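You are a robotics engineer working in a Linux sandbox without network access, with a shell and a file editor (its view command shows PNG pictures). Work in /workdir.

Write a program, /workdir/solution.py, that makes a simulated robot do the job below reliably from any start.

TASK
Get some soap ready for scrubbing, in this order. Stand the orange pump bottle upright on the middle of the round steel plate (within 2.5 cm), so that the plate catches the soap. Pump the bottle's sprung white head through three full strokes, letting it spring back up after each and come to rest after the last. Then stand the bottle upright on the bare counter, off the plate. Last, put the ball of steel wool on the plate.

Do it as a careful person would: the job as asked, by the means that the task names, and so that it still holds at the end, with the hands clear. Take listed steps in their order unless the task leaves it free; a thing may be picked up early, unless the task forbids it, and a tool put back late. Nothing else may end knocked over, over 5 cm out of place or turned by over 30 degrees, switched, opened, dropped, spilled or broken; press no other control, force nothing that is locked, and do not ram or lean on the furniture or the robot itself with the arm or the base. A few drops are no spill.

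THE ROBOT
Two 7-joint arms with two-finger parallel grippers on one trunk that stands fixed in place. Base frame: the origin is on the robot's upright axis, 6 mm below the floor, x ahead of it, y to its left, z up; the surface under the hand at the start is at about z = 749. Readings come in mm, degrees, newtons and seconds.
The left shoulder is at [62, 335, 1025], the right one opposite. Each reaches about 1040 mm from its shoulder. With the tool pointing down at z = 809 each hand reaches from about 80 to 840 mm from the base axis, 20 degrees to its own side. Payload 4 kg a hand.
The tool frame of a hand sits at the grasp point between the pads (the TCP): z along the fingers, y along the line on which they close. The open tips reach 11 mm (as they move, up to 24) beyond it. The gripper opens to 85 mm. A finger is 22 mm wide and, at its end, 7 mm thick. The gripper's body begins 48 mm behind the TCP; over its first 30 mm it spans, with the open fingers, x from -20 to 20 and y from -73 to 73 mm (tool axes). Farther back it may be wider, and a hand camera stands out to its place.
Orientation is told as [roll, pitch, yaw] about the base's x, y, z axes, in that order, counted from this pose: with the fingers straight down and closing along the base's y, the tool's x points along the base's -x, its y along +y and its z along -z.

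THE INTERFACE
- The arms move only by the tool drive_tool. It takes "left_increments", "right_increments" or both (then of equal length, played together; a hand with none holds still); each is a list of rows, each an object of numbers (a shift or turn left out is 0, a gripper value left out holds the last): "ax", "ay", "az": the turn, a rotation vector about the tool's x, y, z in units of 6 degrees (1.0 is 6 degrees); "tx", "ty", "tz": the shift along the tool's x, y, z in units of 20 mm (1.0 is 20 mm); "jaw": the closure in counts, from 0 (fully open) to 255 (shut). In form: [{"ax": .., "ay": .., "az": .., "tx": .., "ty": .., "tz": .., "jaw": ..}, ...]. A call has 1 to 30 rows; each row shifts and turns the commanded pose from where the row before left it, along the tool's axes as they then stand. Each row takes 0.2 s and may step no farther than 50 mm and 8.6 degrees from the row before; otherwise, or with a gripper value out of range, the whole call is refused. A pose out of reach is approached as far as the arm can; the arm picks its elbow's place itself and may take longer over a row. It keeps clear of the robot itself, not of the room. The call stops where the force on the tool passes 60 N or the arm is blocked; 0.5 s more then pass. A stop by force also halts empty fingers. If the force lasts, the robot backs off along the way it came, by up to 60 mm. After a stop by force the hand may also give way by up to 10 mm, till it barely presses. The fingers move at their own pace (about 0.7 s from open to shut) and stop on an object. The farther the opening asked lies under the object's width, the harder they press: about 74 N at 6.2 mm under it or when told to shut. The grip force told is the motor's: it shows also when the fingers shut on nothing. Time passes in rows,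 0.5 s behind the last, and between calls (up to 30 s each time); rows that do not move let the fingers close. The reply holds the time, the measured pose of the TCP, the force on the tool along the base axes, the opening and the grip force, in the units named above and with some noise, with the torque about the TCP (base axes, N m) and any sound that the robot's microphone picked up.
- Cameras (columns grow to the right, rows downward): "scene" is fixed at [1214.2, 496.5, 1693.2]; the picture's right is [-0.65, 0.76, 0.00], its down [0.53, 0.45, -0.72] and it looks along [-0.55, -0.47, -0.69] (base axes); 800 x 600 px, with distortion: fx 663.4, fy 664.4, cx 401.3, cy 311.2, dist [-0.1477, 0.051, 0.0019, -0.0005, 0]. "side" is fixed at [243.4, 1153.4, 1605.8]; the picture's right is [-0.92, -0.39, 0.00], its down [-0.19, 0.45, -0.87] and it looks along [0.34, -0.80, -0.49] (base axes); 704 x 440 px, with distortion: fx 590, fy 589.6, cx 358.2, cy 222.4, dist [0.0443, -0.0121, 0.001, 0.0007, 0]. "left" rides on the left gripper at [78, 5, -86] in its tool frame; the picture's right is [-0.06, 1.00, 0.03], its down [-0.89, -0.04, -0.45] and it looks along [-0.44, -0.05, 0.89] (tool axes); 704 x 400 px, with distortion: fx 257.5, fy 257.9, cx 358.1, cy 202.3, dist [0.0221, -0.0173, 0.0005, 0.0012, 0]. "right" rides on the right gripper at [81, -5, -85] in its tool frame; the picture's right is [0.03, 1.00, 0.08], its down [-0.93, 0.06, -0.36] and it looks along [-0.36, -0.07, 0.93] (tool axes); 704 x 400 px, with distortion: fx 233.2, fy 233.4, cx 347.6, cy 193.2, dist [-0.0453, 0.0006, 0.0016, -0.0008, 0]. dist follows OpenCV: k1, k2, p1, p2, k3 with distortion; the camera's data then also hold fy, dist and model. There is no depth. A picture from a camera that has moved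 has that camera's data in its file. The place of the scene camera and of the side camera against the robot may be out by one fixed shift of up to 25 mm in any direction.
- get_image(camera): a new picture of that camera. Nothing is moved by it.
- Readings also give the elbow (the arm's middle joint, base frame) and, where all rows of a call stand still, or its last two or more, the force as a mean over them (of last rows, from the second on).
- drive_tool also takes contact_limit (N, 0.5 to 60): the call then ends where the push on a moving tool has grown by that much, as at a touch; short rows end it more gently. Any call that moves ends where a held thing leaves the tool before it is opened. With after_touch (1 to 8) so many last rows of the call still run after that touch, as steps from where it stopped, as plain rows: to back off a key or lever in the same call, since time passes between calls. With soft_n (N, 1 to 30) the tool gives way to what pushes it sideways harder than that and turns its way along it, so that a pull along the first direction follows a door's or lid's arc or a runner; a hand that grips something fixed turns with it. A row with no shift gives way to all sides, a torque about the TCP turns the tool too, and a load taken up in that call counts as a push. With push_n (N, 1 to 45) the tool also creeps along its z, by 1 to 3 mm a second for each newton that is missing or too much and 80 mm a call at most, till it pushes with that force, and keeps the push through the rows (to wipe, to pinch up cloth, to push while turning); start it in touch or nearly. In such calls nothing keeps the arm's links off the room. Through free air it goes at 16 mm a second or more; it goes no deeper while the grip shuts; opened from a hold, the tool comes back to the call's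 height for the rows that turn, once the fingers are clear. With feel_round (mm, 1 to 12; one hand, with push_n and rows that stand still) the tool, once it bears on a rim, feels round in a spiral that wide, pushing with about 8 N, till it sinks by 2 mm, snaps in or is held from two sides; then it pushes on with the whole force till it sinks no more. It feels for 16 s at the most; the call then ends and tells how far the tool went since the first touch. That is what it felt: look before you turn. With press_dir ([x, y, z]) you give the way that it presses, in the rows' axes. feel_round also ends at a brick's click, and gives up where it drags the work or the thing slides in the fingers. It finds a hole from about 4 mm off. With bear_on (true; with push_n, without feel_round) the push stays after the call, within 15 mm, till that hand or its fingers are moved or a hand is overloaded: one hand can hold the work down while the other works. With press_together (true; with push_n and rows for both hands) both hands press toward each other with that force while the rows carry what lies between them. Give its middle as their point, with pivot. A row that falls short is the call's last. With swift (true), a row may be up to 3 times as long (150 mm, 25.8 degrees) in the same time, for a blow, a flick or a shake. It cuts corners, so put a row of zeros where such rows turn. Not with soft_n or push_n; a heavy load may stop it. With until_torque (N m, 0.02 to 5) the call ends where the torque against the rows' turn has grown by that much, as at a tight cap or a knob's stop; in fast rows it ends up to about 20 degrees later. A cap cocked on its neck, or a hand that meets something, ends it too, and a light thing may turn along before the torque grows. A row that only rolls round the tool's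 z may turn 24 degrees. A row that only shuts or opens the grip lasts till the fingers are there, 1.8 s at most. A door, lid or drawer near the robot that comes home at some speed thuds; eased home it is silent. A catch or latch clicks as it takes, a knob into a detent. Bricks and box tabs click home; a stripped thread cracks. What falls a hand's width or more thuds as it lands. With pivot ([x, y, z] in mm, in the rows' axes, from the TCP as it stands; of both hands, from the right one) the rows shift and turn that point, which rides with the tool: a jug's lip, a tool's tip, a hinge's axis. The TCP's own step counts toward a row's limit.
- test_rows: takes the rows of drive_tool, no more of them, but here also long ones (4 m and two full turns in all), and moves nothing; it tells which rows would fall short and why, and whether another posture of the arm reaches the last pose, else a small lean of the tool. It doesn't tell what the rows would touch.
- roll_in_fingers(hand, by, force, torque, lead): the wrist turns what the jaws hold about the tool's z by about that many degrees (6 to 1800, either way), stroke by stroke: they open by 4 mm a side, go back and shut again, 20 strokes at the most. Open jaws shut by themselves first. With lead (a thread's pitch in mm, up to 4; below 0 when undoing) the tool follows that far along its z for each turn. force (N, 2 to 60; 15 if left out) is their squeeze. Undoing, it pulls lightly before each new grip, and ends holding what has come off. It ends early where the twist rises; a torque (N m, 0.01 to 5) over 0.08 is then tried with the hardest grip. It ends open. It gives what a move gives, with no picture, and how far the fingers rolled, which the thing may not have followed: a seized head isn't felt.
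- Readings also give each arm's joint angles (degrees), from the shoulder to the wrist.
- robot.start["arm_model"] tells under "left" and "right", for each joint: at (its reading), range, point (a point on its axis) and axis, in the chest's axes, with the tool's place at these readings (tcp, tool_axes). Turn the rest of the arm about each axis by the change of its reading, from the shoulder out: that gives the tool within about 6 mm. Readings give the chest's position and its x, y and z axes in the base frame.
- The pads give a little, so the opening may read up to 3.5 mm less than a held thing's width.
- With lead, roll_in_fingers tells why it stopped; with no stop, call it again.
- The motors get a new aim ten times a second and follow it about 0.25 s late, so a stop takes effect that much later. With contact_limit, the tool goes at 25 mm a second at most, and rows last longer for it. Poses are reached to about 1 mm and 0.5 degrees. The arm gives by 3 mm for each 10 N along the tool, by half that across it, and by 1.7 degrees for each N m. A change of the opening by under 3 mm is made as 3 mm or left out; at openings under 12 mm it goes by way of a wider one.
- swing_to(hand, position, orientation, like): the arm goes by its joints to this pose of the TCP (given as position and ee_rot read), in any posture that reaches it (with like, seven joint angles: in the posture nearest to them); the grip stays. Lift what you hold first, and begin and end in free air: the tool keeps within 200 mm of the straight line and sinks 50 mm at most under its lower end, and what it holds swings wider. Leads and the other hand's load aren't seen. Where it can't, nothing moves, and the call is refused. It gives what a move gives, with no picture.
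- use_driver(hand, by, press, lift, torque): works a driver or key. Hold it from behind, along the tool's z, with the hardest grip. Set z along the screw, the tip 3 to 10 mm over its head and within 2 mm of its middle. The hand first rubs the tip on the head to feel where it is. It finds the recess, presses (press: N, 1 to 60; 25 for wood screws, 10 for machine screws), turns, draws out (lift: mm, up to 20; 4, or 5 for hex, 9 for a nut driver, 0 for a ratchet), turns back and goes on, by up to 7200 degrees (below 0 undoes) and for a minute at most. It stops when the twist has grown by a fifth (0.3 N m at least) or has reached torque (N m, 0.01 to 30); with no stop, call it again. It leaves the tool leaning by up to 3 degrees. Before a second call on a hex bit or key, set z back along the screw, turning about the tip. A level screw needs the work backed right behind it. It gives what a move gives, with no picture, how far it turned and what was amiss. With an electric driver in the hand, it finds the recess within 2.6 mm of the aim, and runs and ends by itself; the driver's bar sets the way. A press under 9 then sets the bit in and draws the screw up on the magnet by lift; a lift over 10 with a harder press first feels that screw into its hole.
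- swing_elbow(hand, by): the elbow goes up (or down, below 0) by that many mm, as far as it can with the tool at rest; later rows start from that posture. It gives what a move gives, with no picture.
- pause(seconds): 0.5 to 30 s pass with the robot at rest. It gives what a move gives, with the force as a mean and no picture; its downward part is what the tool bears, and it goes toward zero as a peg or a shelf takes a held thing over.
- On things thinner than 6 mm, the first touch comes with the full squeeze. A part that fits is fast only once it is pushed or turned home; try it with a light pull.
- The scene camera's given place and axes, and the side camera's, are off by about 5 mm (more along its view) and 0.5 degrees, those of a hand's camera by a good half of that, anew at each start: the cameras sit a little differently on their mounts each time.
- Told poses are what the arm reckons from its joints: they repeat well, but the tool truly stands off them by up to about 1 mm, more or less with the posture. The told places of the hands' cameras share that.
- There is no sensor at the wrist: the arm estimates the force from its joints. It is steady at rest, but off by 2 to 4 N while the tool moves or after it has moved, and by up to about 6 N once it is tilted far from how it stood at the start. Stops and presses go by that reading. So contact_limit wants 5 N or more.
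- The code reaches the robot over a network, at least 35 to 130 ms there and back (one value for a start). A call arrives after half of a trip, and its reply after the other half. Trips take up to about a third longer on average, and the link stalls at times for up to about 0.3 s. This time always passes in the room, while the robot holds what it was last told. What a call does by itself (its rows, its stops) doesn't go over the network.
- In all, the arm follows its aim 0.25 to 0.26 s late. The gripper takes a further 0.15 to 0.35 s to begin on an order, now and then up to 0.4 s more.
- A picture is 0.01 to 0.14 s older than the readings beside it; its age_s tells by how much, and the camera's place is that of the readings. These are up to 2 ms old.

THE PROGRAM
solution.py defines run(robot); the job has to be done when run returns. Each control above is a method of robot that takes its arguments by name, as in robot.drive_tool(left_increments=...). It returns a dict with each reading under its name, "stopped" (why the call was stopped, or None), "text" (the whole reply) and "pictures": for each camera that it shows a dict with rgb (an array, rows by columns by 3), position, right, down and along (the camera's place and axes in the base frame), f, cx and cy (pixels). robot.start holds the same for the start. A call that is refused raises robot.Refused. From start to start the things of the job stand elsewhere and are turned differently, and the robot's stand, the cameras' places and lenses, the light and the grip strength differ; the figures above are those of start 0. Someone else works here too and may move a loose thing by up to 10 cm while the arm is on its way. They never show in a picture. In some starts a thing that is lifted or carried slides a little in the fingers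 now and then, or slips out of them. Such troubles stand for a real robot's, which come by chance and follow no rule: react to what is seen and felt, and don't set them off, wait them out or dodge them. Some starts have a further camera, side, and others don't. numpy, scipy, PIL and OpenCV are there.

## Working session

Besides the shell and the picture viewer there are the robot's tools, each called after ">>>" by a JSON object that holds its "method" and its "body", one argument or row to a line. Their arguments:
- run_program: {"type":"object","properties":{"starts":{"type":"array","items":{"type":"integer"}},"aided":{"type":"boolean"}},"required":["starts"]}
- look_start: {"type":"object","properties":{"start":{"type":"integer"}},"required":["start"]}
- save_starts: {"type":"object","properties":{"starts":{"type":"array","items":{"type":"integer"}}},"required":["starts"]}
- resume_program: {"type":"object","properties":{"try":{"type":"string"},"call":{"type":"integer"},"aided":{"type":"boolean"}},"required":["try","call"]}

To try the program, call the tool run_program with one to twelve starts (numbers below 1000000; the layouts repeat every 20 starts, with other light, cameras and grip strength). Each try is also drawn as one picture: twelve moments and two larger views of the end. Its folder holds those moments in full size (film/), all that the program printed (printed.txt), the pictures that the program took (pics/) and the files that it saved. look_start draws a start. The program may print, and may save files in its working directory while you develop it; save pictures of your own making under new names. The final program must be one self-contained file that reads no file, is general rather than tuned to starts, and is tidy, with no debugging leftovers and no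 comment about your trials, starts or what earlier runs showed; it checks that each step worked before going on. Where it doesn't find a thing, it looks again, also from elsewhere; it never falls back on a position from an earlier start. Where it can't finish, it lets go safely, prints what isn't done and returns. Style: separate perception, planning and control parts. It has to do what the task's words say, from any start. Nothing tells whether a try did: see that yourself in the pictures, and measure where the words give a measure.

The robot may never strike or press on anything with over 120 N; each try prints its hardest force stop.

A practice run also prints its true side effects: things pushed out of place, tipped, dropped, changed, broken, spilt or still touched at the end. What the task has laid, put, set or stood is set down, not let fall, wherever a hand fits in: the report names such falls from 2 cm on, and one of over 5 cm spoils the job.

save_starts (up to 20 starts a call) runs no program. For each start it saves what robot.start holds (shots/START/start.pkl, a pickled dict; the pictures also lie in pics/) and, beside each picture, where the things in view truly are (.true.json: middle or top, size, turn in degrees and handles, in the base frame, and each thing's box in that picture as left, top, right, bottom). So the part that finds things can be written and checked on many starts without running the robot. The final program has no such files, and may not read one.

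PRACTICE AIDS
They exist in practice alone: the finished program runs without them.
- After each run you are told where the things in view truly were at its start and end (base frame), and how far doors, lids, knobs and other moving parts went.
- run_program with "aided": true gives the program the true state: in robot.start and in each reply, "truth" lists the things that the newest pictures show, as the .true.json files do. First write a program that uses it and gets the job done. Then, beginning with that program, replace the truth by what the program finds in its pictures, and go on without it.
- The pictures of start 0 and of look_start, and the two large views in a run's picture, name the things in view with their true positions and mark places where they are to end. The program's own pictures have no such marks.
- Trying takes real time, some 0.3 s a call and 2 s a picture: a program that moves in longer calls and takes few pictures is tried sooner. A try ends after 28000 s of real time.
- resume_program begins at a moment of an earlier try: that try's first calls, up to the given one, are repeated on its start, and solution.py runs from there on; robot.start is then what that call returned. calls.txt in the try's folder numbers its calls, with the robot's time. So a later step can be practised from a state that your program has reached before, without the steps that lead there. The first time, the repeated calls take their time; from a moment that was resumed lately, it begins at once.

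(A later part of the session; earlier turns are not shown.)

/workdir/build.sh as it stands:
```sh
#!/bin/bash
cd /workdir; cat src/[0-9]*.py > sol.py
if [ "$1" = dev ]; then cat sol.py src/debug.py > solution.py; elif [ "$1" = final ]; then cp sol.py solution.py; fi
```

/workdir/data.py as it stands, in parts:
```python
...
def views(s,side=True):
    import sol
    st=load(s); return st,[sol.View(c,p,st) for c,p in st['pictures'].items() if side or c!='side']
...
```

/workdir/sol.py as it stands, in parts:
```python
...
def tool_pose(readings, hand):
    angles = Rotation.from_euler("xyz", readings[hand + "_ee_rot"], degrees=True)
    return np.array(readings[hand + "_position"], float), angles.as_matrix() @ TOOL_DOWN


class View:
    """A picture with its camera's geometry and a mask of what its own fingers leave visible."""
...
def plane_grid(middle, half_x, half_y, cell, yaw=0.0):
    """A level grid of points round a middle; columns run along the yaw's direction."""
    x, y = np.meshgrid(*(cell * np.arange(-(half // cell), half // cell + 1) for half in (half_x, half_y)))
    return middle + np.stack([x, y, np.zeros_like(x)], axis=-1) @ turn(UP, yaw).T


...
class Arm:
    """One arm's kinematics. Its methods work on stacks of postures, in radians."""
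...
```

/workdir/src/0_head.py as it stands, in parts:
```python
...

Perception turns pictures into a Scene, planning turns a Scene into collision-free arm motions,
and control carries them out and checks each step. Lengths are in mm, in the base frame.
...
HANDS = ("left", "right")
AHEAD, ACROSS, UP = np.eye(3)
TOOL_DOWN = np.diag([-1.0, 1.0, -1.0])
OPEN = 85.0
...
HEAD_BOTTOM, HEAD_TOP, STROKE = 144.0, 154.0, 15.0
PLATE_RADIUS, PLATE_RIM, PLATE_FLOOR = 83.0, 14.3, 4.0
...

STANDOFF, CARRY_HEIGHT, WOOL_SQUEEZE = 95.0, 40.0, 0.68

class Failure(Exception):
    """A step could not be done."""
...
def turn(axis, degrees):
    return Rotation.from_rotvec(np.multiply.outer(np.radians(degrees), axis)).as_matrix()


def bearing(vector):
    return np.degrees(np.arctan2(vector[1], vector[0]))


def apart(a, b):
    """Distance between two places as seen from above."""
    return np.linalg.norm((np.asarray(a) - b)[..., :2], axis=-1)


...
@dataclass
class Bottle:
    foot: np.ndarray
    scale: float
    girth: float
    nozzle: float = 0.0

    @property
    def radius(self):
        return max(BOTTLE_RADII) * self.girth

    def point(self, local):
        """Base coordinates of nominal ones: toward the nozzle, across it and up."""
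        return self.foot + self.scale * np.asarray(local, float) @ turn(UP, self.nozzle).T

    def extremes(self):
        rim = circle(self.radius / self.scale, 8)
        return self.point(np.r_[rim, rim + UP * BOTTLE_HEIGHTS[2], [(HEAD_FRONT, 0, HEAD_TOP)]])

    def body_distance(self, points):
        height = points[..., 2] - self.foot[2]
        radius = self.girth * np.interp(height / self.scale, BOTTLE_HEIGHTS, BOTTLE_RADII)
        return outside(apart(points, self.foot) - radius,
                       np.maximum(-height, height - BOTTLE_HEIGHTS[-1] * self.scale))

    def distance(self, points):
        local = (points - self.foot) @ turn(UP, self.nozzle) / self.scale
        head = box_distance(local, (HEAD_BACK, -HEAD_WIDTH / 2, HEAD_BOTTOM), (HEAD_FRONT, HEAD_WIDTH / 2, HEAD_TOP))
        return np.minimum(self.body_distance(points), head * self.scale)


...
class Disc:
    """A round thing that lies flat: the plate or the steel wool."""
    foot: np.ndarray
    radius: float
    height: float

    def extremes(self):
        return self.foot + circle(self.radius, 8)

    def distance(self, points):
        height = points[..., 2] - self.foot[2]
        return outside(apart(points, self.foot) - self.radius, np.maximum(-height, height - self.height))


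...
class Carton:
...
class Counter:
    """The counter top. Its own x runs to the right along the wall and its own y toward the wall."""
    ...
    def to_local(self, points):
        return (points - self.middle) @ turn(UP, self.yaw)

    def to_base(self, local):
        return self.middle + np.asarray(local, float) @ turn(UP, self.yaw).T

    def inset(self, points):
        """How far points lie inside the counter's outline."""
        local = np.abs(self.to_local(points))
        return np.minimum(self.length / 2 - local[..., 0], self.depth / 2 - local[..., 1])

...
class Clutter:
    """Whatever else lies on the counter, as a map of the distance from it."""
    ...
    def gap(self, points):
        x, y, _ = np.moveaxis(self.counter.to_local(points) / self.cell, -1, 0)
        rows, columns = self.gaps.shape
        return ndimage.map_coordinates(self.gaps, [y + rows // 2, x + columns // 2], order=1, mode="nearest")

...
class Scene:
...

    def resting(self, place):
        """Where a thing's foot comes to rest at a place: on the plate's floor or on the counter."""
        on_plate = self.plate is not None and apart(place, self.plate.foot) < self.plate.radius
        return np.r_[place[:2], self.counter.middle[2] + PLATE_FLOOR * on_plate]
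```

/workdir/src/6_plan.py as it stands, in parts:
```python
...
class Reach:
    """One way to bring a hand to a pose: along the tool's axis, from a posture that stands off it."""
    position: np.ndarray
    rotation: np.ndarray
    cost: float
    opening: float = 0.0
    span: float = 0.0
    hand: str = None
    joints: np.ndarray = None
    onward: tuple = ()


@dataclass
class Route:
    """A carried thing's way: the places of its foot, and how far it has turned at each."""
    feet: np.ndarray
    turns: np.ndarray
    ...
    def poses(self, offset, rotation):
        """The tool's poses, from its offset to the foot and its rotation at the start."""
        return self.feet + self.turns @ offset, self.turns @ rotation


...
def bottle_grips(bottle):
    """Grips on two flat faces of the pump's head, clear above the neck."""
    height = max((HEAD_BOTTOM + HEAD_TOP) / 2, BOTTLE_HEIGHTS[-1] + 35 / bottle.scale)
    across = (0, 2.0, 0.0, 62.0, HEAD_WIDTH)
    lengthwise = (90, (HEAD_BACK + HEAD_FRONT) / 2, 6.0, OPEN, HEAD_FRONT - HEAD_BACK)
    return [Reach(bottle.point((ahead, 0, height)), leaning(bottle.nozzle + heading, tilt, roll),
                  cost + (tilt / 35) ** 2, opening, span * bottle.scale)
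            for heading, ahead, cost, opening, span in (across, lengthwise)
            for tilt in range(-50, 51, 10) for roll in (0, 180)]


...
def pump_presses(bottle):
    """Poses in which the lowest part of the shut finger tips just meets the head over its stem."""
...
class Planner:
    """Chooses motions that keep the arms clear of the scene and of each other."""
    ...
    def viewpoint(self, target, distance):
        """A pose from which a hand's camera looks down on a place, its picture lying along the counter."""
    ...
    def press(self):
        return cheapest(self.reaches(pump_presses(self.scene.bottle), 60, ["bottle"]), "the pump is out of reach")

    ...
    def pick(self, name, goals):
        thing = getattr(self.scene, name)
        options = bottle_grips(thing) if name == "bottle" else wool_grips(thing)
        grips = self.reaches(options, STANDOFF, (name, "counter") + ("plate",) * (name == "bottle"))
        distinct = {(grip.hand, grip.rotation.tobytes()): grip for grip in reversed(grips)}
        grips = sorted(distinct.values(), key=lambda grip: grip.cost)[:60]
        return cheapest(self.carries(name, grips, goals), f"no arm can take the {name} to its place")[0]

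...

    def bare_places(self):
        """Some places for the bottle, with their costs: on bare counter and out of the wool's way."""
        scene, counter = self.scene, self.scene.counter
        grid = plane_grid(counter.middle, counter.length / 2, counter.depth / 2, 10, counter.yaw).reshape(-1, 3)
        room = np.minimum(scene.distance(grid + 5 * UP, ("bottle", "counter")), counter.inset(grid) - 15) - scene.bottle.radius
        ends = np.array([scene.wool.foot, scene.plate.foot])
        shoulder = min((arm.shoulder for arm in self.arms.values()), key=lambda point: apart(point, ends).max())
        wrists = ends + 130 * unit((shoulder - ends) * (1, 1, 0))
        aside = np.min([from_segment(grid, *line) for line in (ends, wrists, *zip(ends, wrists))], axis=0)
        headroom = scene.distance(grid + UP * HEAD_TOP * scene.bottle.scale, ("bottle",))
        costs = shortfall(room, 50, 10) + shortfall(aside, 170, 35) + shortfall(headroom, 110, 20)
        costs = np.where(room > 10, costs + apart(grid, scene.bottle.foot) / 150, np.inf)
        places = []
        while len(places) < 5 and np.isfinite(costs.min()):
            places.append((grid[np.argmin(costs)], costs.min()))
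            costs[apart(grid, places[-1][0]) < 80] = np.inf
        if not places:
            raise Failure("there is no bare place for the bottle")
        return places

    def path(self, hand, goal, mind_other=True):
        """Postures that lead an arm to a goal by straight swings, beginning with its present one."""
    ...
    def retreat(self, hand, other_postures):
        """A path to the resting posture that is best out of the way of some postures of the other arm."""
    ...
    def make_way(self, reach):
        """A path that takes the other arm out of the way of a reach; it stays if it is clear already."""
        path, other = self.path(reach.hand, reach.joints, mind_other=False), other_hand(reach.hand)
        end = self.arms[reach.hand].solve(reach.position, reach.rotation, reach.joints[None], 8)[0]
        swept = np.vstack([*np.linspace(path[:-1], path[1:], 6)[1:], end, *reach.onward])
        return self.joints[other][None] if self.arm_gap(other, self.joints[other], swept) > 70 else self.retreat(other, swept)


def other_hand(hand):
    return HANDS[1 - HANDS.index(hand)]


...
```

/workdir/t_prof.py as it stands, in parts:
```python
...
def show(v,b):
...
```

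```bash
cd /workdir && cat > src/7_link.py <<'E'
# ---------------------------------------------------------------------------------------------
# Control
# ---------------------------------------------------------------------------------------------

def rows_through(positions, rotations, pace):
    """The rows of drive_tool that lead through some poses at up to so many mm a row."""
    rows = []
    for shift, rotation, onward in zip(np.diff(positions, axis=0), rotations, rotations[1:]):
        twist = Rotation.from_matrix(rotation.T @ onward).as_rotvec(degrees=True)
        count = int(np.ceil(max(np.linalg.norm(shift) / pace, np.linalg.norm(twist) / 6, 1)))
        for row in range(count):
            axes = rotation @ Rotation.from_rotvec(twist * row / count, degrees=True).as_matrix()
            amounts = np.r_[shift @ axes / 20, twist / 6] / count
            rows.append(dict(zip(("tx", "ty", "tz", "ax", "ay", "az"), amounts.tolist())))
    return rows


class Link:
    """The robot's controls, with its newest readings."""

    def __init__(self, robot):
        self.robot, self.readings = robot, dict(robot.start)

    def call(self, control, **arguments):
        """Give an order and tell whether it ran to its end."""
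        reply = getattr(self.robot, control)(**arguments)
        self.readings.update(reply)
        return not reply.get("stopped")

    def pose(self, hand):
        return tool_pose(self.readings, hand)

    def joints(self, hand):
        return np.radians(self.readings[hand + "_joint angles"])

    def width(self, hand):
        return self.readings[hand + "_width"]

    def squeeze(self, hand):
        return self.readings[hand + "_grip_force"]

    def upward_force(self, hand):
        return self.readings[hand + "_force"][2]

    def view(self, camera):
        self.call("get_image", camera=camera)
        return View(camera, self.readings["pictures"][camera], self.readings)

    def drive(self, hand, rows, **options):
        return all(self.call("drive_tool", **{hand + "_increments": rows[first:first + 30]}, **options)
                   for first in range(0, len(rows), 30))

    def follow(self, hand, positions, rotations, pace, **options):
        """Move through some poses and tell whether the hand arrived."""
        position, rotation = self.pose(hand)
        rows = rows_through([position, *positions], [rotation, *rotations], pace)
        return self.drive(hand, rows, **options) and np.linalg.norm(self.pose(hand)[0] - positions[-1]) < 5

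    def shift(self, hand, offset, pace, **options):
        position, rotation = self.pose(hand)
        return self.drive(hand, rows_through([position, position + offset], [rotation] * 2, pace), **options)

    def set_jaws(self, hand, opening):
        self.drive(hand, [{"jaw": round(255 * (1 - opening / OPEN))}, {}, {}])

    def swing(self, hand, position, rotation, joints):
        orientation = Rotation.from_matrix(rotation @ TOOL_DOWN).as_euler("xyz", degrees=True)
        return self.call("swing_to", hand=hand, position=position.tolist(), orientation=orientation.tolist(),
                         like=np.degrees(joints).tolist())


E
cat > src/8_job.py <<'E'
class Job:
    """The steps of the job. Each one looks at its result and is repeated until that is right."""

    def __init__(self, robot):
        self.link = Link(robot)
        self.arms = {hand: Arm(hand, robot.start) for hand in HANDS}
        self.views = [View(camera, picture, robot.start) for camera, picture in robot.start["pictures"].items()]
        self.scene = None
        self.held = None
        self.strokes = 0

    def planner(self):
        return Planner(self.arms, self.scene, {hand: self.link.joints(hand) for hand in HANDS},
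                       {hand: self.link.width(hand) for hand in HANDS})

    def swing(self, hand, path):
        """Follow postures in short swings, or by rows where the robot finds no swing."""
        arm = self.arms[hand]
        for start, end in zip(path, path[1:]):
            pieces = int(np.abs((end - start) / (1, 1, 1, 1, 1.5, 1.5, 3)).max() / 0.9) + 1
            for joints in np.linspace(start, end, pieces + 1)[1:]:
                try:
                    arrived = self.link.swing(hand, *arm.pose(joints), joints)
                except self.link.robot.Refused:
                    arrived = self.link.follow(hand, *arm.pose(np.linspace(self.link.joints(hand), joints, 9)[1:]), 30)
                if not arrived:
                    raise Failure(f"the {hand} arm was held up on its way")

    def go_to(self, reach):
        self.swing(other_hand(reach.hand), self.planner().make_way(reach))
        self.swing(reach.hand, self.planner().path(reach.hand, reach.joints))

    def withdraw(self, hand, distance=STANDOFF):
        self.link.shift(hand, -distance * self.link.pose(hand)[1][:, 2], 12)

    def look_at(self, place, distance):
        reach = self.planner().viewpoint(place, distance)
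        self.go_to(reach)
        return self.link.view(reach.hand)

    def look_along_counter(self, shares):
        counter = self.scene.counter
        return [self.look_at(counter.to_base((share * counter.length, 0, 0)), 1.2 * counter.depth) for share in shares]

    def get_bearings(self):
        """Find the bottle and the counter before the arms go anywhere."""
        height = min(self.link.pose(hand)[0][2] for hand in HANDS)
        for attempt in range(3):
            for hand in HANDS:
                self.link.set_jaws(hand, 0)
                if attempt:
                    position, rotation = self.link.pose(hand)
                    self.link.follow(hand, [position + 40 * UP], [turn(ACROSS, -12) @ rotation], 10, contact_limit=15)
                self.views.append(self.link.view(hand))
            self.scene = first_sight(self.views, height - 560, height - 120)
            if self.scene is not None:
                return
        raise Failure("the bottle and the counter are not to be seen")

    def survey(self):
        self.get_bearings()
        for shares in ((0.3, 0.0, -0.3), (-0.15, 0.15), (0.42, -0.42)):
            self.views += self.look_along_counter(shares)
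            self.scene = survey_scene(self.views, self.scene)
            if self.scene.plate is not None and self.scene.wool is not None:
                return
        raise Failure("the plate or the steel wool is not to be seen")

    def glance(self, name, view):
        """Update a thing's place from one view and tell whether it was seen."""
        thing = find_again([view], self.scene, name, 150)
        if thing is not None:
            setattr(self.scene, name, thing)
        return thing is not None

    def locate(self, name, view):
        """Update a thing's place, from other viewpoints if this view does not show it."""
        if self.glance(name, view) or self.glance(name, self.look_at(getattr(self.scene, name).foot, 400)):
            return
        thing = find_again(self.look_along_counter((0.3, 0.0, -0.3)), self.scene, name, self.scene.counter.length)
        if thing is None:
            raise Failure(f"the {name} is not to be seen where it can be taken")
        setattr(self.scene, name, thing)

    def approach(self, name, plan, stops):
        """Bring a hand to a thing, looking at each stop on the way, and begin anew if the thing has moved."""
        for _ in range(ATTEMPTS):
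            planned, reach = getattr(self.scene, name), plan(self.planner())
            self.go_to(reach)
            self.link.set_jaws(reach.hand, reach.opening)
            for back in stops:
                aimed = getattr(self.scene, name)
                aim = reach.moved(planned, aimed)
                arrived = self.link.follow(aim.hand, [aim.position - back * aim.rotation[:, 2]], [aim.rotation], 5,
                                           contact_limit=GUARD_FORCE)
                seen = self.glance(name, self.link.view(aim.hand))
                found = getattr(self.scene, name)
                if not (arrived and seen and displacement(planned, found) < 25 and displacement(aimed, found) < 8 + back / 4):
                    break
            else:
                return aim
            self.withdraw(aim.hand, stops[0] + (self.link.pose(aim.hand)[0] - aim.position) @ aim.rotation[:, 2])
            self.locate(name, self.link.view(aim.hand))
        raise Failure(f"the hand does not get to the {name}")

    def holds(self, grip):
        return self.link.squeeze(grip.hand) > 1.5 and abs(self.link.width(grip.hand) - grip.span) < 6

    def take(self, name, goals):
        """Grip a thing so that it can be carried to one of the goals; tell whether it is held."""
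        grip = self.approach(name, lambda planner: planner.pick(name, goals(planner)), (STANDOFF, 48, 0))
        self.link.set_jaws(grip.hand, 0 if name == "bottle" else grip.span)
        self.held = grip
        return self.holds(grip)

    def carry(self, name, goals):
        """Bring the held thing over one of the goals and set it down; tell whether it got there."""
        hand, early = self.held.hand, 0
        for _ in range(ATTEMPTS):
            thing, (position, rotation) = getattr(self.scene, name), self.link.pose(hand)
            planner = self.planner()
            route = planner.carry(name, replace(self.held, position=position, rotation=rotation), goals(planner))
            positions, rotations = route.poses(position - thing.foot, rotation)
            self.link.follow(hand, positions[1:-1], rotations[1:-1], 14)
            thing = carried(thing, position, rotation, *self.link.pose(hand))
            setattr(self.scene, name, thing)
            if not self.holds(self.held):
                return False
            view = self.link.view(hand)
            if name == "bottle":
                thing = self.scene.bottle = find_held_bottle(view, thing)
            goal = route.feet[-1]
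            if self.scene.on_plate(goal):
                self.glance("plate", view)
                goal = self.scene.resting(self.scene.plate.foot)
            if apart(goal, thing.foot) < 25:
                if self.lower(name, goal) or early:
                    return True
                early += 1
        raise Failure(f"the {name} does not get to its place")

    def lower(self, name, goal):
        """Lower the held thing onto a goal and tell whether it came all the way down."""
        hand, thing = self.held.hand, getattr(self.scene, name)
        before = self.link.pose(hand)
        way = goal - thing.foot
        self.link.shift(hand, way * (1, 1, 0), 8)
        if self.link.shift(hand, (way[2] + 7) * UP, 5, contact_limit=GUARD_FORCE):
            self.link.shift(hand, -8 * UP, 1.2, contact_limit=TOUCH_FORCE)
        setattr(self.scene, name, carried(thing, *before, *self.link.pose(hand)))
        return getattr(self.scene, name).foot[2] - goal[2] < 7

    def let_go(self):
        grip, self.held = self.held, None
        self.link.set_jaws(grip.hand, grip.opening)
        self.withdraw(grip.hand)

    def move(self, name, goals, done):
        """Take a thing to one of the goals, again and again until the scene looks as it should."""
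        for _ in range(ATTEMPTS):
            if self.take(name, goals):
                self.carry(name, goals)
            hand = self.held.hand
            self.let_go()
            view = self.link.view(hand)
            self.locate(name, view)
            self.locate("plate", view)
            if done():
                return
        raise Failure(f"the {name} does not stay in its place")

    def stand_bottle_on_plate(self):
        self.move("bottle", Planner.plate_middle, self.scene.bottle_centred)

    def press(self, hand):
        """Push the head down till it stops, let it spring back and tell whether that was a full stroke."""
        start, length = self.link.pose(hand)[0], STROKE * self.scene.bottle.scale
        ordered, here, touch = np.zeros(3), start, None
        unloaded = self.link.upward_force(hand)
        while True:
            step = np.r_[np.clip(0.7 * (start - here)[:2], -1.5, 1.5), -PRESS_STEP]
            free = self.link.shift(hand, step, 5)
            ordered, last, here = ordered + step, here, self.link.pose(hand)[0]
            force, depth = self.link.upward_force(hand) - unloaded, start[2] - here[2]
            if touch is None and -ordered[2] - depth > 1.5:
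                touch = depth
            stopped = last[2] - here[2] < 0.2 * PRESS_STEP
            full = stopped and touch is not None and depth - touch > 0.7 * length
            if full or force > PRESS_FORCE or not free or depth > PRESS_GAP + 2 * length:
                break
        self.link.shift(hand, -ordered, 6)
        self.link.call("pause", seconds=2)
        return full or 0.6 * length < depth - PRESS_GAP <= 2 * length

    def pump(self):
        for _ in range(ATTEMPTS):
            if not self.scene.bottle_centred():
                self.stand_bottle_on_plate()
            aim = self.approach("bottle", Planner.press, (PRESS_STANDOFF, PRESS_GAP))
            aimed, above = self.scene.bottle, self.link.pose(aim.hand)
            while self.strokes < STROKES:
                view = self.link.view(aim.hand)
                self.glance("plate", view)
                in_place = self.glance("bottle", view) and displacement(aimed, self.scene.bottle) < 8
                if not (in_place and self.scene.bottle_centred() and self.press(aim.hand)):
                    break
                self.strokes += 1
                self.link.follow(aim.hand, *zip(above), 5)
            self.withdraw(aim.hand, PRESS_STANDOFF)
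            if self.strokes == STROKES:
                return
            self.locate("bottle", self.link.view(aim.hand))
        raise Failure(f"only {self.strokes} full strokes were made")

    def stand_bottle_aside(self):
        self.move("bottle", Planner.bare_places, self.scene.bottle_aside)

    def lay_wool_on_plate(self):
        self.move("wool", Planner.plate_middle, self.scene.wool_on_plate)

    def clear_hands(self):
        """Set down whatever is still held and draw both arms back."""
        if self.held is not None:
            self.link.shift(self.held.hand, -90 * UP, 2, contact_limit=TOUCH_FORCE)
            self.let_go()
        for hand in HANDS if self.scene is not None else ():
            self.swing(hand, self.planner().retreat(hand, self.link.joints(other_hand(hand))))


def run(robot):
    job = Job(robot)
    steps = [("find the things", job.survey),
             ("stand the bottle on the plate", job.stand_bottle_on_plate),
             ("pump three full strokes", job.pump),
             ("stand the bottle on the bare counter", job.stand_bottle_aside),
             ("put the steel wool on the plate", job.lay_wool_on_plate)]
    try:
        while steps:
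            steps[0][1]()
            print("Done:", steps.pop(0)[0])
    except (Failure, robot.Refused) as reason:
        print(f"Stopped because {reason}. Not done:", "; ".join(step[0] for step in steps))
    try:
        job.clear_hands()
    except (Failure, robot.Refused) as reason:
        print(f"The arms are not drawn back because {reason}.")
E
python - <<'E'
p='/workdir/src/0_head.py'; s=open(p).read()
s=s.replace("STANDOFF, CARRY_HEIGHT, WOOL_SQUEEZE = 95.0, 40.0, 0.68","""STROKES, ATTEMPTS = 3, 5
STANDOFF, CARRY_HEIGHT, WOOL_SQUEEZE = 95.0, 40.0, 0.68
PRESS_STANDOFF, PRESS_GAP, PRESS_STEP = 65.0, 12.0, 2.5
TOUCH_FORCE, GUARD_FORCE, PRESS_FORCE = 6.0, 10.0, 50.0""")
s=s.replace("nozzle","yaw").replace("toward the yaw, across","toward the nozzle, across")
s=s.replace('''class Bottle:
''','''class Bottle:
    """The pump bottle; its yaw is the direction of the nozzle."""
''')
s=s.replace('''    height: float

    def extremes''','''    height: float
    yaw: float = 0.0

    def extremes''')
a=s.index("    def resting(self")
s=s[:a]+'''    def on_plate(self, place):
        return self.plate is not None and apart(place, self.plate.foot) < self.plate.radius

    def resting(self, place):
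        """Where a thing's foot comes to rest at a place: on the plate's floor or on the counter."""
        return np.r_[place[:2], self.counter.middle[2] + PLATE_FLOOR * self.on_plate(place)]

    def bottle_centred(self):
        return apart(self.bottle.foot, self.plate.foot) < 15

    def bottle_aside(self):
        foot = self.bottle.foot
        return min(self.distance(foot + 5 * UP, ("bottle", "counter")), self.counter.inset(foot)) > self.bottle.radius

    def wool_on_plate(self):
        return apart(self.wool.foot, self.plate.foot) < 0.8 * self.plate.radius - self.wool.radius


def displacement(before, after):
    """How far a thing has moved, a turn counting by the way that it makes 20 mm from its axis."""
    return max(apart(before.foot, after.foot), 40 * abs(np.sin(np.radians(after.yaw - before.yaw) / 2)))


def carried(thing, position, rotation, new_position, new_rotation):
    """A held thing after the tool has gone from one pose to another."""
    change = new_rotation @ rotation.T
    return replace(thing, foot=new_position + change @ (thing.foot - position), yaw=thing.yaw + bearing(change[:, 0]))


'''
open(p,'w').write(s)
p='/workdir/src/6_plan.py'; s=open(p).read()
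s=s.replace("bottle.nozzle","bottle.yaw").replace('''    onward: tuple = ()
''','''    onward: tuple = ()

    def moved(self, before, after):
        """The same reach for a thing that has moved a little."""
        change = turn(UP, after.yaw - before.yaw)
        return replace(self, position=after.foot + change @ (self.position - before.foot), rotation=change @ self.rotation)
''').replace('''pump_presses(self.scene.bottle), 60, ["bottle"]), "the pump is out of reach")''','''pump_presses(self.scene.bottle), PRESS_STANDOFF, ("bottle",)),
                        "the pump is out of reach")''').replace('''    def bare_places(self):''','''    def plate_middle(self):
        return [(self.scene.resting(self.scene.plate.foot), 0.0)]

    def bare_places(self):''')
open(p,'w').write(s)
E
sed -i 's/nozzle/yaw/g' t_plan.py
cat > src/debug.py <<'E'


# ================================ DEV ONLY ================================
import pickle, time, traceback
CHEAT = True
class Spy:
    def __init__(s, r):
        s.r = r; s.start = r.start; s.Refused = r.Refused; s.T = {}; s.n = 0; s.st = {}; s.tag = 'start'; s.up(r.start)
        for c, p in r.start['pictures'].items(): s.save(c, p)
    def up(s, rep):
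        s.st.update({k: v for k, v in rep.items() if k not in ('pictures', 'truth')})
        for t in rep.get('truth') or []: s.T[t['name']] = t
    def save(s, c, p):
        p = dict(p); p['rgb'] = cv2.imencode('.png', np.array(p['rgb'], np.uint8))[1]; s.n += 1
        sc = JOB[0].scene if JOB else None
        est = {k: dict(vars(v)) for k, v in vars(sc).items() if v is not None and k != 'clutter'} if sc else {}
        pickle.dump(dict(cam=c, pic=p, st=dict(s.st), T=dict(s.T), est=est, tag=[f.name for f in traceback.extract_stack() if hasattr(Job, f.name)]), open(f'v{s.n:03d}.pkl', 'wb'))
    def __getattr__(s, name):
        def f(**k):
            try: rep = getattr(s.r, name)(**k)
            except s.Refused as e: log('REFUSED', name, str(e)[:150]); raise
            s.up(rep)
            if name == 'get_image': s.save(k['camera'], rep['pictures'][k['camera']])
            h = k.get('hand') or k.get('camera') or ('left' if 'left_increments' in k else 'right')
            if name == 'swing_to':
                d = np.abs(np.array(k['like']) - rep[h + '_joint angles']).max()
                if d > 8: log('LIKE off', h, np.round(k['like']), rep[h + '_joint angles'])
            if name == 'drive_tool': log('  drv', h[0], len(k[h + '_increments']), *[s.st[h + '_' + x] for x in ('position', 'force', 'width', 'grip_force')], s.T.get('hand wash pump', {}).get('now'), s.T.get('hand wash bottle', {}).get('tilt'))
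            if rep.get('stopped'): log('STOPPED', name, rep['stopped'][:110])
            return rep
        return f
JOB = []; SPY = []
def log(*a):
    with open('log.txt', 'a') as F, np.printoptions(precision=1, suppress=True, linewidth=200): print(f"{SPY[0].st['t']:.0f} v{SPY[0].n}" if SPY else '', *a, file=F)
def true_scene():
    t = SPY[0].T; c = t['utility counter']; sc = c['size'][1] / 978; z = c['top'][2]; b = t['hand wash bottle']
    S = Scene(Counter(np.array(c['top']), c['yaw'] - 270, 1030 * sc, 431 * sc), Bottle(np.array([*b['centre'][:2], b['foot_top_z'][0]]), sc, sc, b['yaw'] - 90))
    if 'steel side plate' in t: S.plate = Disc(np.array([*t['steel side plate']['centre'][:2], z]), 83 * sc, 14.3 * sc)
    if 'steel scourer' in t: S.wool = Disc(S.resting(np.array(t['steel scourer']['centre'])), 33.5 * sc, 32 * sc)
    return S
if CHEAT:
    def first_sight(v, a, b): S = true_scene(); return Scene(S.counter, S.bottle)
    def survey_scene(v, s):
        S = true_scene(); c = S.counter; g = plane_grid(c.middle, c.length / 2, c.depth / 2, 5, c.yaw)
        S.clutter = Clutter(c, 5, np.minimum(apart(g, np.array(SPY[0].T['lantern charging cradle']['centre'])) - 65, c.to_local(g)[..., 0] + 290))
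        k = SPY[0].T.get('washing powder box')
        if k: S.carton = Carton(np.array([*k['centre'][:2], c.middle[2]]), k['yaw'], np.array(k['size']))
        return S
    def find_again(v, s, name, r): return getattr(true_scene(), name)
    def find_held_bottle(v, b): return true_scene().bottle
def _wrap(owner, name, show):
    f = owner[name] if isinstance(owner, dict) else getattr(owner, name)
    def g(*a, **k):
        t = time.process_time(); r = f(*a, **k); log(name, *show(r, *a), f'({time.process_time() - t:.1f}s)'); return r
    owner.__setitem__(name, g) if isinstance(owner, dict) else setattr(owner, name, g)
def _thing(r, name):
    if r is None: return [name, 'NONE']
    t = getattr(true_scene(), name, None) if SPY[0].T else None
    return [name, r.foot, round(r.yaw)] + (['err', r.foot - t.foot, round((r.yaw - t.yaw + 180) % 360 - 180) * (name != 'wool')] if t else [])
_reach = lambda r, *a: [r.hand, 'tilt', round(np.degrees(np.arccos(min(1, -r.rotation[2, 2])))), 'cost', round(r.cost, 1), 'span', round(r.span), np.degrees(r.joints).round()]
_wrap(globals(), 'find_again', lambda r, v, s, n, d: _thing(r, n)); _wrap(globals(), 'find_held_bottle', lambda r, v, b: _thing(r, 'bottle') + ['slid', r.foot - b.foot])
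for n in ('first_sight', 'survey_scene'): _wrap(globals(), n, lambda r, *a: sum([['\n   '] + _thing(getattr(r, k), k) for k in ('counter', 'bottle', 'plate', 'wool', 'carton') if getattr(r, k)], [round(r.bottle.scale, 3)]) if r else ['NONE'])
for n in ('pick', 'press', 'viewpoint'): _wrap(Planner, n, _reach)
_wrap(Planner, 'carry', lambda r, *a: [r.feet[-1], 'turn', round(bearing(r.turns[-1][:, 0])), 'cost', round(r.cost, 1)])
for n in ('press', 'lower', 'holds'): _wrap(Job, n, lambda r, *a: ['->', r])
_run, _init = run, Job.__init__
def _i(s, r): _init(s, r); JOB.append(s)
Job.__init__ = _i
SURVEY_ONLY = False
if SURVEY_ONLY:
    def _stop(s): raise Failure('survey only')
    Job.stand_bottle_on_plate = _stop; Job.clear_hands = lambda s: None
def run(robot):
    JOB.clear(); SPY.clear(); SPY.append(Spy(robot)); _run(SPY[0])
E
./build.sh dev; python -c "import solution"
```

```text
(no output)
```

>>> {"method": "run_program", "body": {
  "starts": [0,14],
  "aided": true
}}

```text
start 0: the program crashed; ended at 4 s after 4 calls; force stops 0; side effects: none; picture: runs/010_start0/film.png
truly, at the start (base frame, mm): hand wash bottle middle [387.0, -227.0, 809.0], turned -39.0 degrees; steel side plate middle [681.0, -195.0, 756.0], turned 94.0 degrees; hand wash pump middle [374.0, -243.0, 898.0], slid to -0.0 (shut 0.0, open 15.0); utility counter top [756.0, -43.0, 749.0], turned 133.0 degrees; steel scourer middle [800.0, 202.0, 765.0]; yard door bolt middle [292.0, -516.0, 1012.0], slid to 0.0 (shut 0.0, open 46.0); lantern charging cradle plug middle [596.0, -479.0, 917.0], turned -137.0 degrees; lantern charger wall switch middle [646.0, -425.0, 921.0], turned to -11.0 degrees (shut -11.0, open 11.0); lantern charging cradle middle [525.0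, -308.0, 763.0], turned -137.0 degrees; lantern charging cradle cord middle [576.0, -444.0, 792.0]
truly, at the end (base frame, mm): hand wash bottle middle [387.0, -227.0, 809.0], turned -39.0 degrees; steel side plate middle [681.0, -195.0, 756.0], turned 94.0 degrees; hand wash pump middle [374.0, -243.0, 898.0], slid to -0.0 (shut 0.0, open 15.0); utility counter top [756.0, -43.0, 749.0], turned 133.0 degrees; steel scourer middle [800.0, 202.0, 765.0]; yard door bolt middle [292.0, -516.0, 1012.0], slid to 0.0 (shut 0.0, open 46.0); lantern charging cradle plug middle [596.0, -479.0, 917.0], turned -137.0 degrees; lantern charger wall switch middle [646.0, -425.0, 921.0], turned to -11.0 degrees (shut -11.0, open 11.0); lantern charging cradle middle [525.0, -308.0, 763.0], turned -137.0 degrees; lantern charging cradle cord middle [576.0, -444.0, 792.0]
truly, parts that move: hand wash pump slides from 0 (shut) to 15 (open) mm: -0 at the start, -0 to -0 on the way, -0 at the end; yard door bolt slides from 0 (shut) to 46 (open) mm: 0 at the start, 0 to 0 on the way, 0 at the end; lantern charger wall switch turns from -11 (shut) to 11 (open) degrees: -11 at the start, -11 to -11 on the way, -11 at the end
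Traceback (most recent call last):
  File "solution.py", line 1318, in run
    JOB.clear(); SPY.clear(); SPY.append(Spy(robot)); _run(SPY[0])
                                                      ~~~~^^^^^^^^
  File "solution.py", line 1237, in run
    steps[0][1]()
    ~~~~~~~~~~~^^
  File "solution.py", line 1059, in survey
    self.get_bearings()
    ~~~~~~~~~~~~~~~~~^^
  File "solution.py", line 1053, in get_bearings
    self.scene = first_sight(self.views, height - 560, height - 120)
                 ~~~~~~~~~~~^^^^^^^^^^^^^^^^^^^^^^^^^^^^^^^^^^^^^^^^
  File "solution.py", line 1298, in g
    t = time.process_time(); r = f(*a, **k); log(name, *show(r, *a), f'({time.process_time() - t:.1f}s)'); return r
                                                        ~~~~^^^^^^^
  File "solution.py", line 1306, in <lambda>
    for n in ('first_sight', 'survey_scene'): _wrap(globals(), n, lambda r, *a: sum([['\n   '] + _thing(getattr(r, k), k) for k in ('counter', 'bottle', 'plate', 'wool', 'carton') if getattr(r, k)], [round(r.bottle.scale, 3)]) if r else ['NONE'])
                                                                                                 ~~~~~~^^^^^^^^^^^^^^^^^^
  File "solution.py", line 1303, in _thing
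    return [name, r.foot, round(r.yaw)] + (['err', r.foot - t.foot, round((r.yaw - t.yaw + 180) % 360 - 180) * (name != 'wool')] if t else [])
                  ^^^^^^
AttributeError: 'Counter' object has no attribute 'foot'

start 14: the program crashed; ended at 4 s after 4 calls; force stops 0; side effects: none; picture: runs/010_start14/film.png
truly, at the start (base frame, mm): hand wash bottle middle [400.0, 200.0, 820.0], turned 15.0 degrees; steel side plate middle [460.0, 431.0, 761.0], turned 14.0 degrees; hand wash pump middle [406.0, 178.0, 921.0], slid to -0.0 (shut 0.0, open 17.0); utility counter top [577.0, 467.0, 753.0], turned 176.0 degrees; steel scourer middle [515.0, 661.0, 771.0]; washing powder box middle [644.0, 560.0, 866.0], turned -81.0 degrees; lantern charging cradle middle [594.0, 70.0, 767.0], turned -94.0 degrees; lantern charging cradle plug middle [785.0, -14.0, 921.0], turned -94.0 degrees; lantern charger wall switch middle [783.0, 69.0, 926.0], turned to -11.0 degrees (shut -11.0, open 11.0)
truly, at the end (base frame, mm): hand wash bottle middle [400.0, 200.0, 820.0], turned 15.0 degrees; steel side plate middle [460.0, 431.0, 761.0], turned 14.0 degrees; hand wash pump middle [406.0, 178.0, 921.0], slid to -0.0 (shut 0.0, open 17.0); utility counter top [577.0, 467.0, 753.0], turned 176.0 degrees; steel scourer middle [515.0, 661.0, 771.0]; washing powder box middle [644.0, 560.0, 866.0], turned -81.0 degrees; yard door bolt middle [565.0, -280.0, 1018.0], slid to 0.0 (shut 0.0, open 52.0); lantern charging cradle middle [594.0, 70.0, 767.0], turned -94.0 degrees; lantern charging cradle plug middle [785.0, -14.0, 921.0], turned -94.0 degrees; lantern charger wall switch middle [783.0, 69.0, 926.0], turned to -11.0 degrees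 (shut -11.0, open 11.0)
truly, parts that move: hand wash pump slides from 0 (shut) to 17 (open) mm: -0 at the start, -0 to -0 on the way, -0 at the end; lantern charger wall switch turns from -11 (shut) to 11 (open) degrees: -11 at the start, -11 to -11 on the way, -11 at the end; yard door bolt slides from 0 (shut) to 52 (open) mm: 0 at the start, 0 to 0 on the way, 0 at the end
Traceback (most recent call last):
  File "solution.py", line 1318, in run
    JOB.clear(); SPY.clear(); SPY.append(Spy(robot)); _run(SPY[0])
                                                      ~~~~^^^^^^^^
  File "solution.py", line 1237, in run
    steps[0][1]()
    ~~~~~~~~~~~^^
  File "solution.py", line 1059, in survey
    self.get_bearings()
    ~~~~~~~~~~~~~~~~~^^
  File "solution.py", line 1053, in get_bearings
    self.scene = first_sight(self.views, height - 560, height - 120)
                 ~~~~~~~~~~~^^^^^^^^^^^^^^^^^^^^^^^^^^^^^^^^^^^^^^^^
  File "solution.py", line 1298, in g
    t = time.process_time(); r = f(*a, **k); log(name, *show(r, *a), f'({time.process_time() - t:.1f}s)'); return r
                                                        ~~~~^^^^^^^
  File "solution.py", line 1306, in <lambda>
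    for n in ('first_sight', 'survey_scene'): _wrap(globals(), n, lambda r, *a: sum([['\n   '] + _thing(getattr(r, k), k) for k in ('counter', 'bottle', 'plate', 'wool', 'carton') if getattr(r, k)], [round(r.bottle.scale, 3)]) if r else ['NONE'])
                                                                                                 ~~~~~~^^^^^^^^^^^^^^^^^^
  File "solution.py", line 1303, in _thing
    return [name, r.foot, round(r.yaw)] + (['err', r.foot - t.foot, round((r.yaw - t.yaw + 180) % 360 - 180) * (name != 'wool')] if t else [])
                  ^^^^^^
AttributeError: 'Counter' object has no attribute 'foot'
```

```bash
cd /workdir && sed -i 's/^JOB = \[\]; SPY = \[\]/JOB = []; SPY = []; Counter.foot = property(lambda s: s.middle)/' src/debug.py && ./build.sh dev
```

```text
(no output)
```

>>> {"method": "run_program", "body": {
  "starts": [0,14],
  "aided": true
}}

```text
start 0: the program crashed; ended at 157 s after 119 calls; force stops 0; side effects: none; picture: runs/011_start0/film.png
truly, at the start (base frame, mm): hand wash bottle middle [387.0, -227.0, 809.0], turned -39.0 degrees; steel side plate middle [681.0, -195.0, 756.0], turned 94.0 degrees; hand wash pump middle [374.0, -243.0, 898.0], slid to -0.0 (shut 0.0, open 15.0); utility counter top [756.0, -43.0, 749.0], turned 133.0 degrees; steel scourer middle [800.0, 202.0, 765.0]; yard door bolt middle [292.0, -516.0, 1012.0], slid to 0.0 (shut 0.0, open 46.0); lantern charging cradle plug middle [596.0, -479.0, 917.0], turned -137.0 degrees; lantern charger wall switch middle [646.0, -425.0, 921.0], turned to -11.0 degrees (shut -11.0, open 11.0); lantern charging cradle middle [525.0, -308.0, 763.0], turned -137.0 degrees; lantern charging cradle cord middle [576.0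, -444.0, 792.0]
truly, at the end (base frame, mm): hand wash bottle middle [433.0, -194.0, 809.0], turned -14.0 degrees; steel side plate middle [681.0, -195.0, 756.0], turned 94.0 degrees; hand wash pump middle [427.0, -213.0, 898.0], slid to -0.0 (shut 0.0, open 15.0); utility counter top [756.0, -43.0, 749.0], turned 133.0 degrees; steel scourer middle [800.0, 202.0, 765.0]; lantern charging cradle middle [525.0, -308.0, 763.0], turned -137.0 degrees; lantern charger wall switch middle [646.0, -425.0, 921.0], turned to -11.0 degrees (shut -11.0, open 11.0); lantern charging cradle plug middle [596.0, -479.0, 917.0], turned -137.0 degrees; yard door bolt middle [292.0, -516.0, 1012.0], slid to 0.0 (shut 0.0, open 46.0); lantern charging cradle cord middle [576.0, -444.0, 792.0]; washing powder box middle [930.0, -68.0, 861.0], turned -125.0 degrees; clothes peg middle [946.0, 143.0, 757.0], turned 162.0 degrees; clothes peg middle [944.0, 121.0, 757.0], turned 161.0 degrees; clothes peg middle [952.0, 163.0, 757.0], turned 160.0 degrees; clothes peg middle [958.0, 183.0, 757.0], turned 161.0 degrees; clothes peg middle [960.0, 205.0, 757.0], turned 161.0 degrees
truly, parts that move: hand wash pump slides from 0 (shut) to 15 (open) mm: -0 at the start, -0 to 14.8 on the way, -0 at the end; yard door bolt slides from 0 (shut) to 46 (open) mm: 0 at the start, 0 to 0 on the way, 0 at the end; lantern charger wall switch turns from -11 (shut) to 11 (open) degrees: -11 at the start, -11 to -11 on the way, -11 at the end
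Done: find the things
Done: stand the bottle on the plate
Done: pump three full strokes
Traceback (most recent call last):
  File "solution.py", line 1318, in run
    JOB.clear(); SPY.clear(); SPY.append(Spy(robot)); _run(SPY[0])
                                                      ~~~~^^^^^^^^
  File "solution.py", line 1237, in run
    steps[0][1]()
    ~~~~~~~~~~~^^
  File "solution.py", line 1214, in stand_bottle_aside
    self.move("bottle", Planner.bare_places, self.scene.bottle_aside)
    ~~~~~~~~~^^^^^^^^^^^^^^^^^^^^^^^^^^^^^^^^^^^^^^^^^^^^^^^^^^^^^^^^
  File "solution.py", line 1166, in move
    if done():
       ~~~~^^
  File "solution.py", line 227, in bottle_aside
    return min(self.distance(foot + 5 * UP, ("bottle", "counter")), self.counter.inset(foot)) > self.bottle.radius
               ~~~~~~~~~~~~~^^^^^^^^^^^^^^^^^^^^^^^^^^^^^^^^^^^^^^
  File "solution.py", line 210, in distance
    distances = [thing.distance(points) for thing in things] + [self.counter.room_distance(points)]
                 ~~~~~~~~~~~~~~^^^^^^^^
  File "solution.py", line 195, in distance
    return outside(self.gap(points), points[..., 2] - self.counter.middle[2] - CLUTTER_HEIGHT)
                   ~~~~~~~~^^^^^^^^
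  File "solution.py", line 192, in gap
    return ndimage.map_coordinates(self.gaps, [y + rows // 2, x + columns // 2], order=1, mode="nearest")
           ~~~~~~~~~~~~~~~~~~~~~~~^^^^^^^^^^^^^^^^^^^^^^^^^^^^^^^^^^^^^^^^^^^^^^^^^^^^^^^^^^^^^^^^^^^^^^^
RuntimeError: input and output rank must be > 0

start 14: the program crashed; ended at 150 s after 123 calls; force stops 0; side effects: none; picture: runs/011_start14/film.png
truly, at the start (base frame, mm): hand wash bottle middle [400.0, 200.0, 820.0], turned 15.0 degrees; steel side plate middle [460.0, 431.0, 761.0], turned 14.0 degrees; hand wash pump middle [406.0, 178.0, 921.0], slid to -0.0 (shut 0.0, open 17.0); utility counter top [577.0, 467.0, 753.0], turned 176.0 degrees; steel scourer middle [515.0, 661.0, 771.0]; washing powder box middle [644.0, 560.0, 866.0], turned -81.0 degrees; lantern charging cradle middle [594.0, 70.0, 767.0], turned -94.0 degrees; lantern charging cradle plug middle [785.0, -14.0, 921.0], turned -94.0 degrees; lantern charger wall switch middle [783.0, 69.0, 926.0], turned to -11.0 degrees (shut -11.0, open 11.0)
truly, at the end (base frame, mm): hand wash bottle middle [619.0, 344.0, 820.0], turned 15.0 degrees; steel side plate middle [461.0, 431.0, 761.0], turned 14.0 degrees; hand wash pump middle [625.0, 322.0, 921.0], slid to -0.0 (shut 0.0, open 17.0); utility counter top [577.0, 467.0, 753.0], turned 176.0 degrees; steel scourer middle [515.0, 661.0, 771.0]; washing powder box middle [644.0, 560.0, 866.0], turned -81.0 degrees; lantern charger wall switch middle [783.0, 69.0, 926.0], turned to -11.0 degrees (shut -11.0, open 11.0); lantern charging cradle middle [594.0, 70.0, 767.0], turned -94.0 degrees; lantern charging cradle plug middle [785.0, -14.0, 921.0],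 turned -94.0 degrees; lantern charging cradle cord middle [745.0, -3.0, 792.0]
truly, parts that move: hand wash pump slides from 0 (shut) to 17 (open) mm: -0 at the start, -0 to 16.6 on the way, -0 at the end; lantern charger wall switch turns from -11 (shut) to 11 (open) degrees: -11 at the start, -11 to -11 on the way, -11 at the end; yard door bolt slides from 0 (shut) to 52 (open) mm: 0 at the start, 0 to 0 on the way, 0 at the end; bag clip arm turns from 0 (shut) to 60 (open) degrees: -0 at the start, -0 to -0 on the way, -0 at the end; bag clip arm turns from 0 (shut) to 60 (open) degrees: -0 at the start, -0 to -0 on the way, -0 at the end; bag clip arm turns from 0 (shut) to 60 (open) degrees: -0 at the start, -0 to -0 on the way, -0 at the end; top utility drawer slides from 0 (shut) to 333 (open) mm: 62.3 at the start, 62.3 to 62.3 on the way, 62.3 at the end
Done: find the things
Done: stand the bottle on the plate
Done: pump three full strokes
Traceback (most recent call last):
  File "solution.py", line 1318, in run
    JOB.clear(); SPY.clear(); SPY.append(Spy(robot)); _run(SPY[0])
                                                      ~~~~^^^^^^^^
  File "solution.py", line 1237, in run
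    steps[0][1]()
    ~~~~~~~~~~~^^
  File "solution.py", line 1214, in stand_bottle_aside
    self.move("bottle", Planner.bare_places, self.scene.bottle_aside)
    ~~~~~~~~~^^^^^^^^^^^^^^^^^^^^^^^^^^^^^^^^^^^^^^^^^^^^^^^^^^^^^^^^
  File "solution.py", line 1166, in move
    if done():
       ~~~~^^
  File "solution.py", line 227, in bottle_aside
    return min(self.distance(foot + 5 * UP, ("bottle", "counter")), self.counter.inset(foot)) > self.bottle.radius
               ~~~~~~~~~~~~~^^^^^^^^^^^^^^^^^^^^^^^^^^^^^^^^^^^^^^
  File "solution.py", line 210, in distance
    distances = [thing.distance(points) for thing in things] + [self.counter.room_distance(points)]
                 ~~~~~~~~~~~~~~^^^^^^^^
  File "solution.py", line 195, in distance
    return outside(self.gap(points), points[..., 2] - self.counter.middle[2] - CLUTTER_HEIGHT)
                   ~~~~~~~~^^^^^^^^
  File "solution.py", line 192, in gap
    return ndimage.map_coordinates(self.gaps, [y + rows // 2, x + columns // 2], order=1, mode="nearest")
           ~~~~~~~~~~~~~~~~~~~~~~~^^^^^^^^^^^^^^^^^^^^^^^^^^^^^^^^^^^^^^^^^^^^^^^^^^^^^^^^^^^^^^^^^^^^^^^
RuntimeError: input and output rank must be > 0
```

```bash
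cd /workdir && python - <<'E'
p='src/0_head.py'; s=open(p).read()
s=s.replace('''        x, y, _ = np.moveaxis(self.counter.to_local(points) / self.cell, -1, 0)
        rows, columns = self.gaps.shape
        return ndimage.map_coordinates(self.gaps, [y + rows // 2, x + columns // 2], order=1, mode="nearest")''','''        x, y, _ = np.moveaxis(np.rint(self.counter.to_local(points) / self.cell).astype(int), -1, 0)
        rows, columns = self.gaps.shape
        return self.gaps[np.clip(y + rows // 2, 0, rows - 1), np.clip(x + columns // 2, 0, columns - 1)]''')
open(p,'w').write(s)
E
./build.sh dev; grep -v find_again runs/011_start0/log.txt | sed -n '9,48p' | cut -c1-130; grep -hE "REFUSED|LIKE|STOPPED" runs/011_start14/log.txt | cut -c1-150
```

```text
26 v9 survey_scene 1.0 
    counter [756. -43. 749.] -137 err [0. 0. 0.] 0 
    bottle [ 387. -227.  749.] -129 err [0. 0. 0.] 0 
    plate [ 681. -195.  749.] 0 err [0. 0. 0.] 0 
    wool [800. 202. 749.] 0 err [0. 0. 0.] 0 
    carton [930. -68. 749.] -125 (0.0s)
26 v9 pick right tilt 0 cost 1.1 span 20 [ 21.   8.   5. 108.  -1.  65.  35.] (1.4s)
35 v9   drv r 3 [385.6, -228.5, 998.9] [1.2, 0.5, -0.3] 61.9 0.1 -0.0 0
36 v9   drv r 1 [385.6, -228.5, 998.9] [1.2, 0.5, -0.3] 61.9 0.0 -0.0 0
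38 v10   drv r 10 [385.5, -229.0, 951.8] [-1.7, 0.2, -0.9] 61.9 0.1 -0.0 0
41 v11   drv r 10 [385.5, -228.9, 903.5] [0.0, -0.9, 0.8] 61.9 0.0 -0.0 0
43 v12   drv r 3 [385.6, -228.6, 904.1] [-0.6, -0.1, 1.4] 20.0 73.4 -0.0 0
43 v12 holds -> True (0.0s)
43 v12 carry [ 681. -195.  753.] turn 0 cost 0.4 (0.0s)
50 v12   drv r 29 [680.0, -196.8, 948.4] [0.0, 0.3, -4.5] 20.0 73.6 -0.0 0
50 v12 holds -> True (0.0s)
50 v13 find_held_bottle bottle [ 681. -195.  793.] -129 err [0. 0. 0.] 0 slid [-0.4  0.2 -0.3] (0.0s)
51 v13   drv r 1 [679.8, -196.7, 948.4] [-0.2, 0.3, -4.6] 20.0 73.5 -0.0 0
53 v13   drv r 7 [679.6, -196.6, 914.6] [0.3, -0.4, -3.5] 20.0 74.1 -0.0 0
55 v13   drv r 7 [680.3, -196.4, 907.6] [0.5, -0.5, -4.3] 20.0 73.8 -0.0 0
55 v13 lower -> True (0.0s)
57 v13   drv r 3 [679.9, -196.6, 907.7] [-0.3, 0.4, -0.8] 61.6 0.0 -0.0 0
59 v13   drv r 8 [679.4, -196.6, 1002.8] [0.5, 1.8, 0.3] 61.6 0.1 -0.0 0
59 v14 press right tilt 0 cost 0.3 span 0 [13. 50.  2. 39. -1. 91. 49.] (0.1s)
62 v14   drv r 3 [680.8, -196.8, 994.6] [1.1, 0.8, -0.6] 0.0 52.2 -0.0 0
63 v14   drv r 1 [680.8, -196.8, 994.6] [1.1, 0.8, -0.5] 0.0 52.4 -0.0 0
66 v15   drv r 11 [680.6, -196.3, 941.6] [0.9, -0.1, 1.6] 0.0 52.5 -0.0 0
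67 v17   drv r 1 [680.6, -196.3, 939.5] [1.5, -0.4, 0.8] 0.0 52.3 -0.0 0
68 v17   drv r 1 [680.6, -196.3, 937.2] [1.3, -0.6, 0.8] 0.0 52.3 -0.0 0
69 v17   drv r 1 [680.7, -196.2, 935.0] [0.8, 0.0, 0.4] 0.0 52.2 -0.0 0
70 v17   drv r 1 [680.8, -196.2, 932.4] [1.0, 0.7, -0.6] 0.0 52.1 -0.0 0
70 v17   drv r 1 [680.1, -196.5, 930.6] [0.0, 0.3, 1.0] 0.0 64.0 -0.0 0
71 v17   drv r 1 [680.3, -196.5, 930.5] [-0.4, 0.1, 4.3] 0.0 63.9 -0.0 0
72 v17   drv r 1 [681.0, -196.3, 929.3] [-1.4, -0.2, 7.0] 0.0 63.9 1.4 0
73 v17   drv r 1 [680.2, -196.3, 928.3] [-0.9, -0.2, 8.2] 0.0 63.7 2.3 0
74 v17   drv r 1 [680.3, -196.3, 926.8] [-1.7, -0.7, 9.2] 0.0 63.8 3.6 0
75 v17   drv r 1 [680.9, -196.3, 925.3] [-1.8, -1.1, 11.5] 0.0 64.0 5.1 0
75 v17   drv r 1 [680.8, -196.2, 923.6] [-3.0, -1.2, 13.4] 0.0 64.1 6.7 0
76 v17   drv r 1 [681.5, -196.5, 922.5] [-3.3, -1.7, 15.1] 0.0 63.8 8.1 0
77 v17   drv r 1 [680.9, -196.2, 921.3] [-3.8, -1.3, 16.7] 0.0 63.9 9.1 0
```

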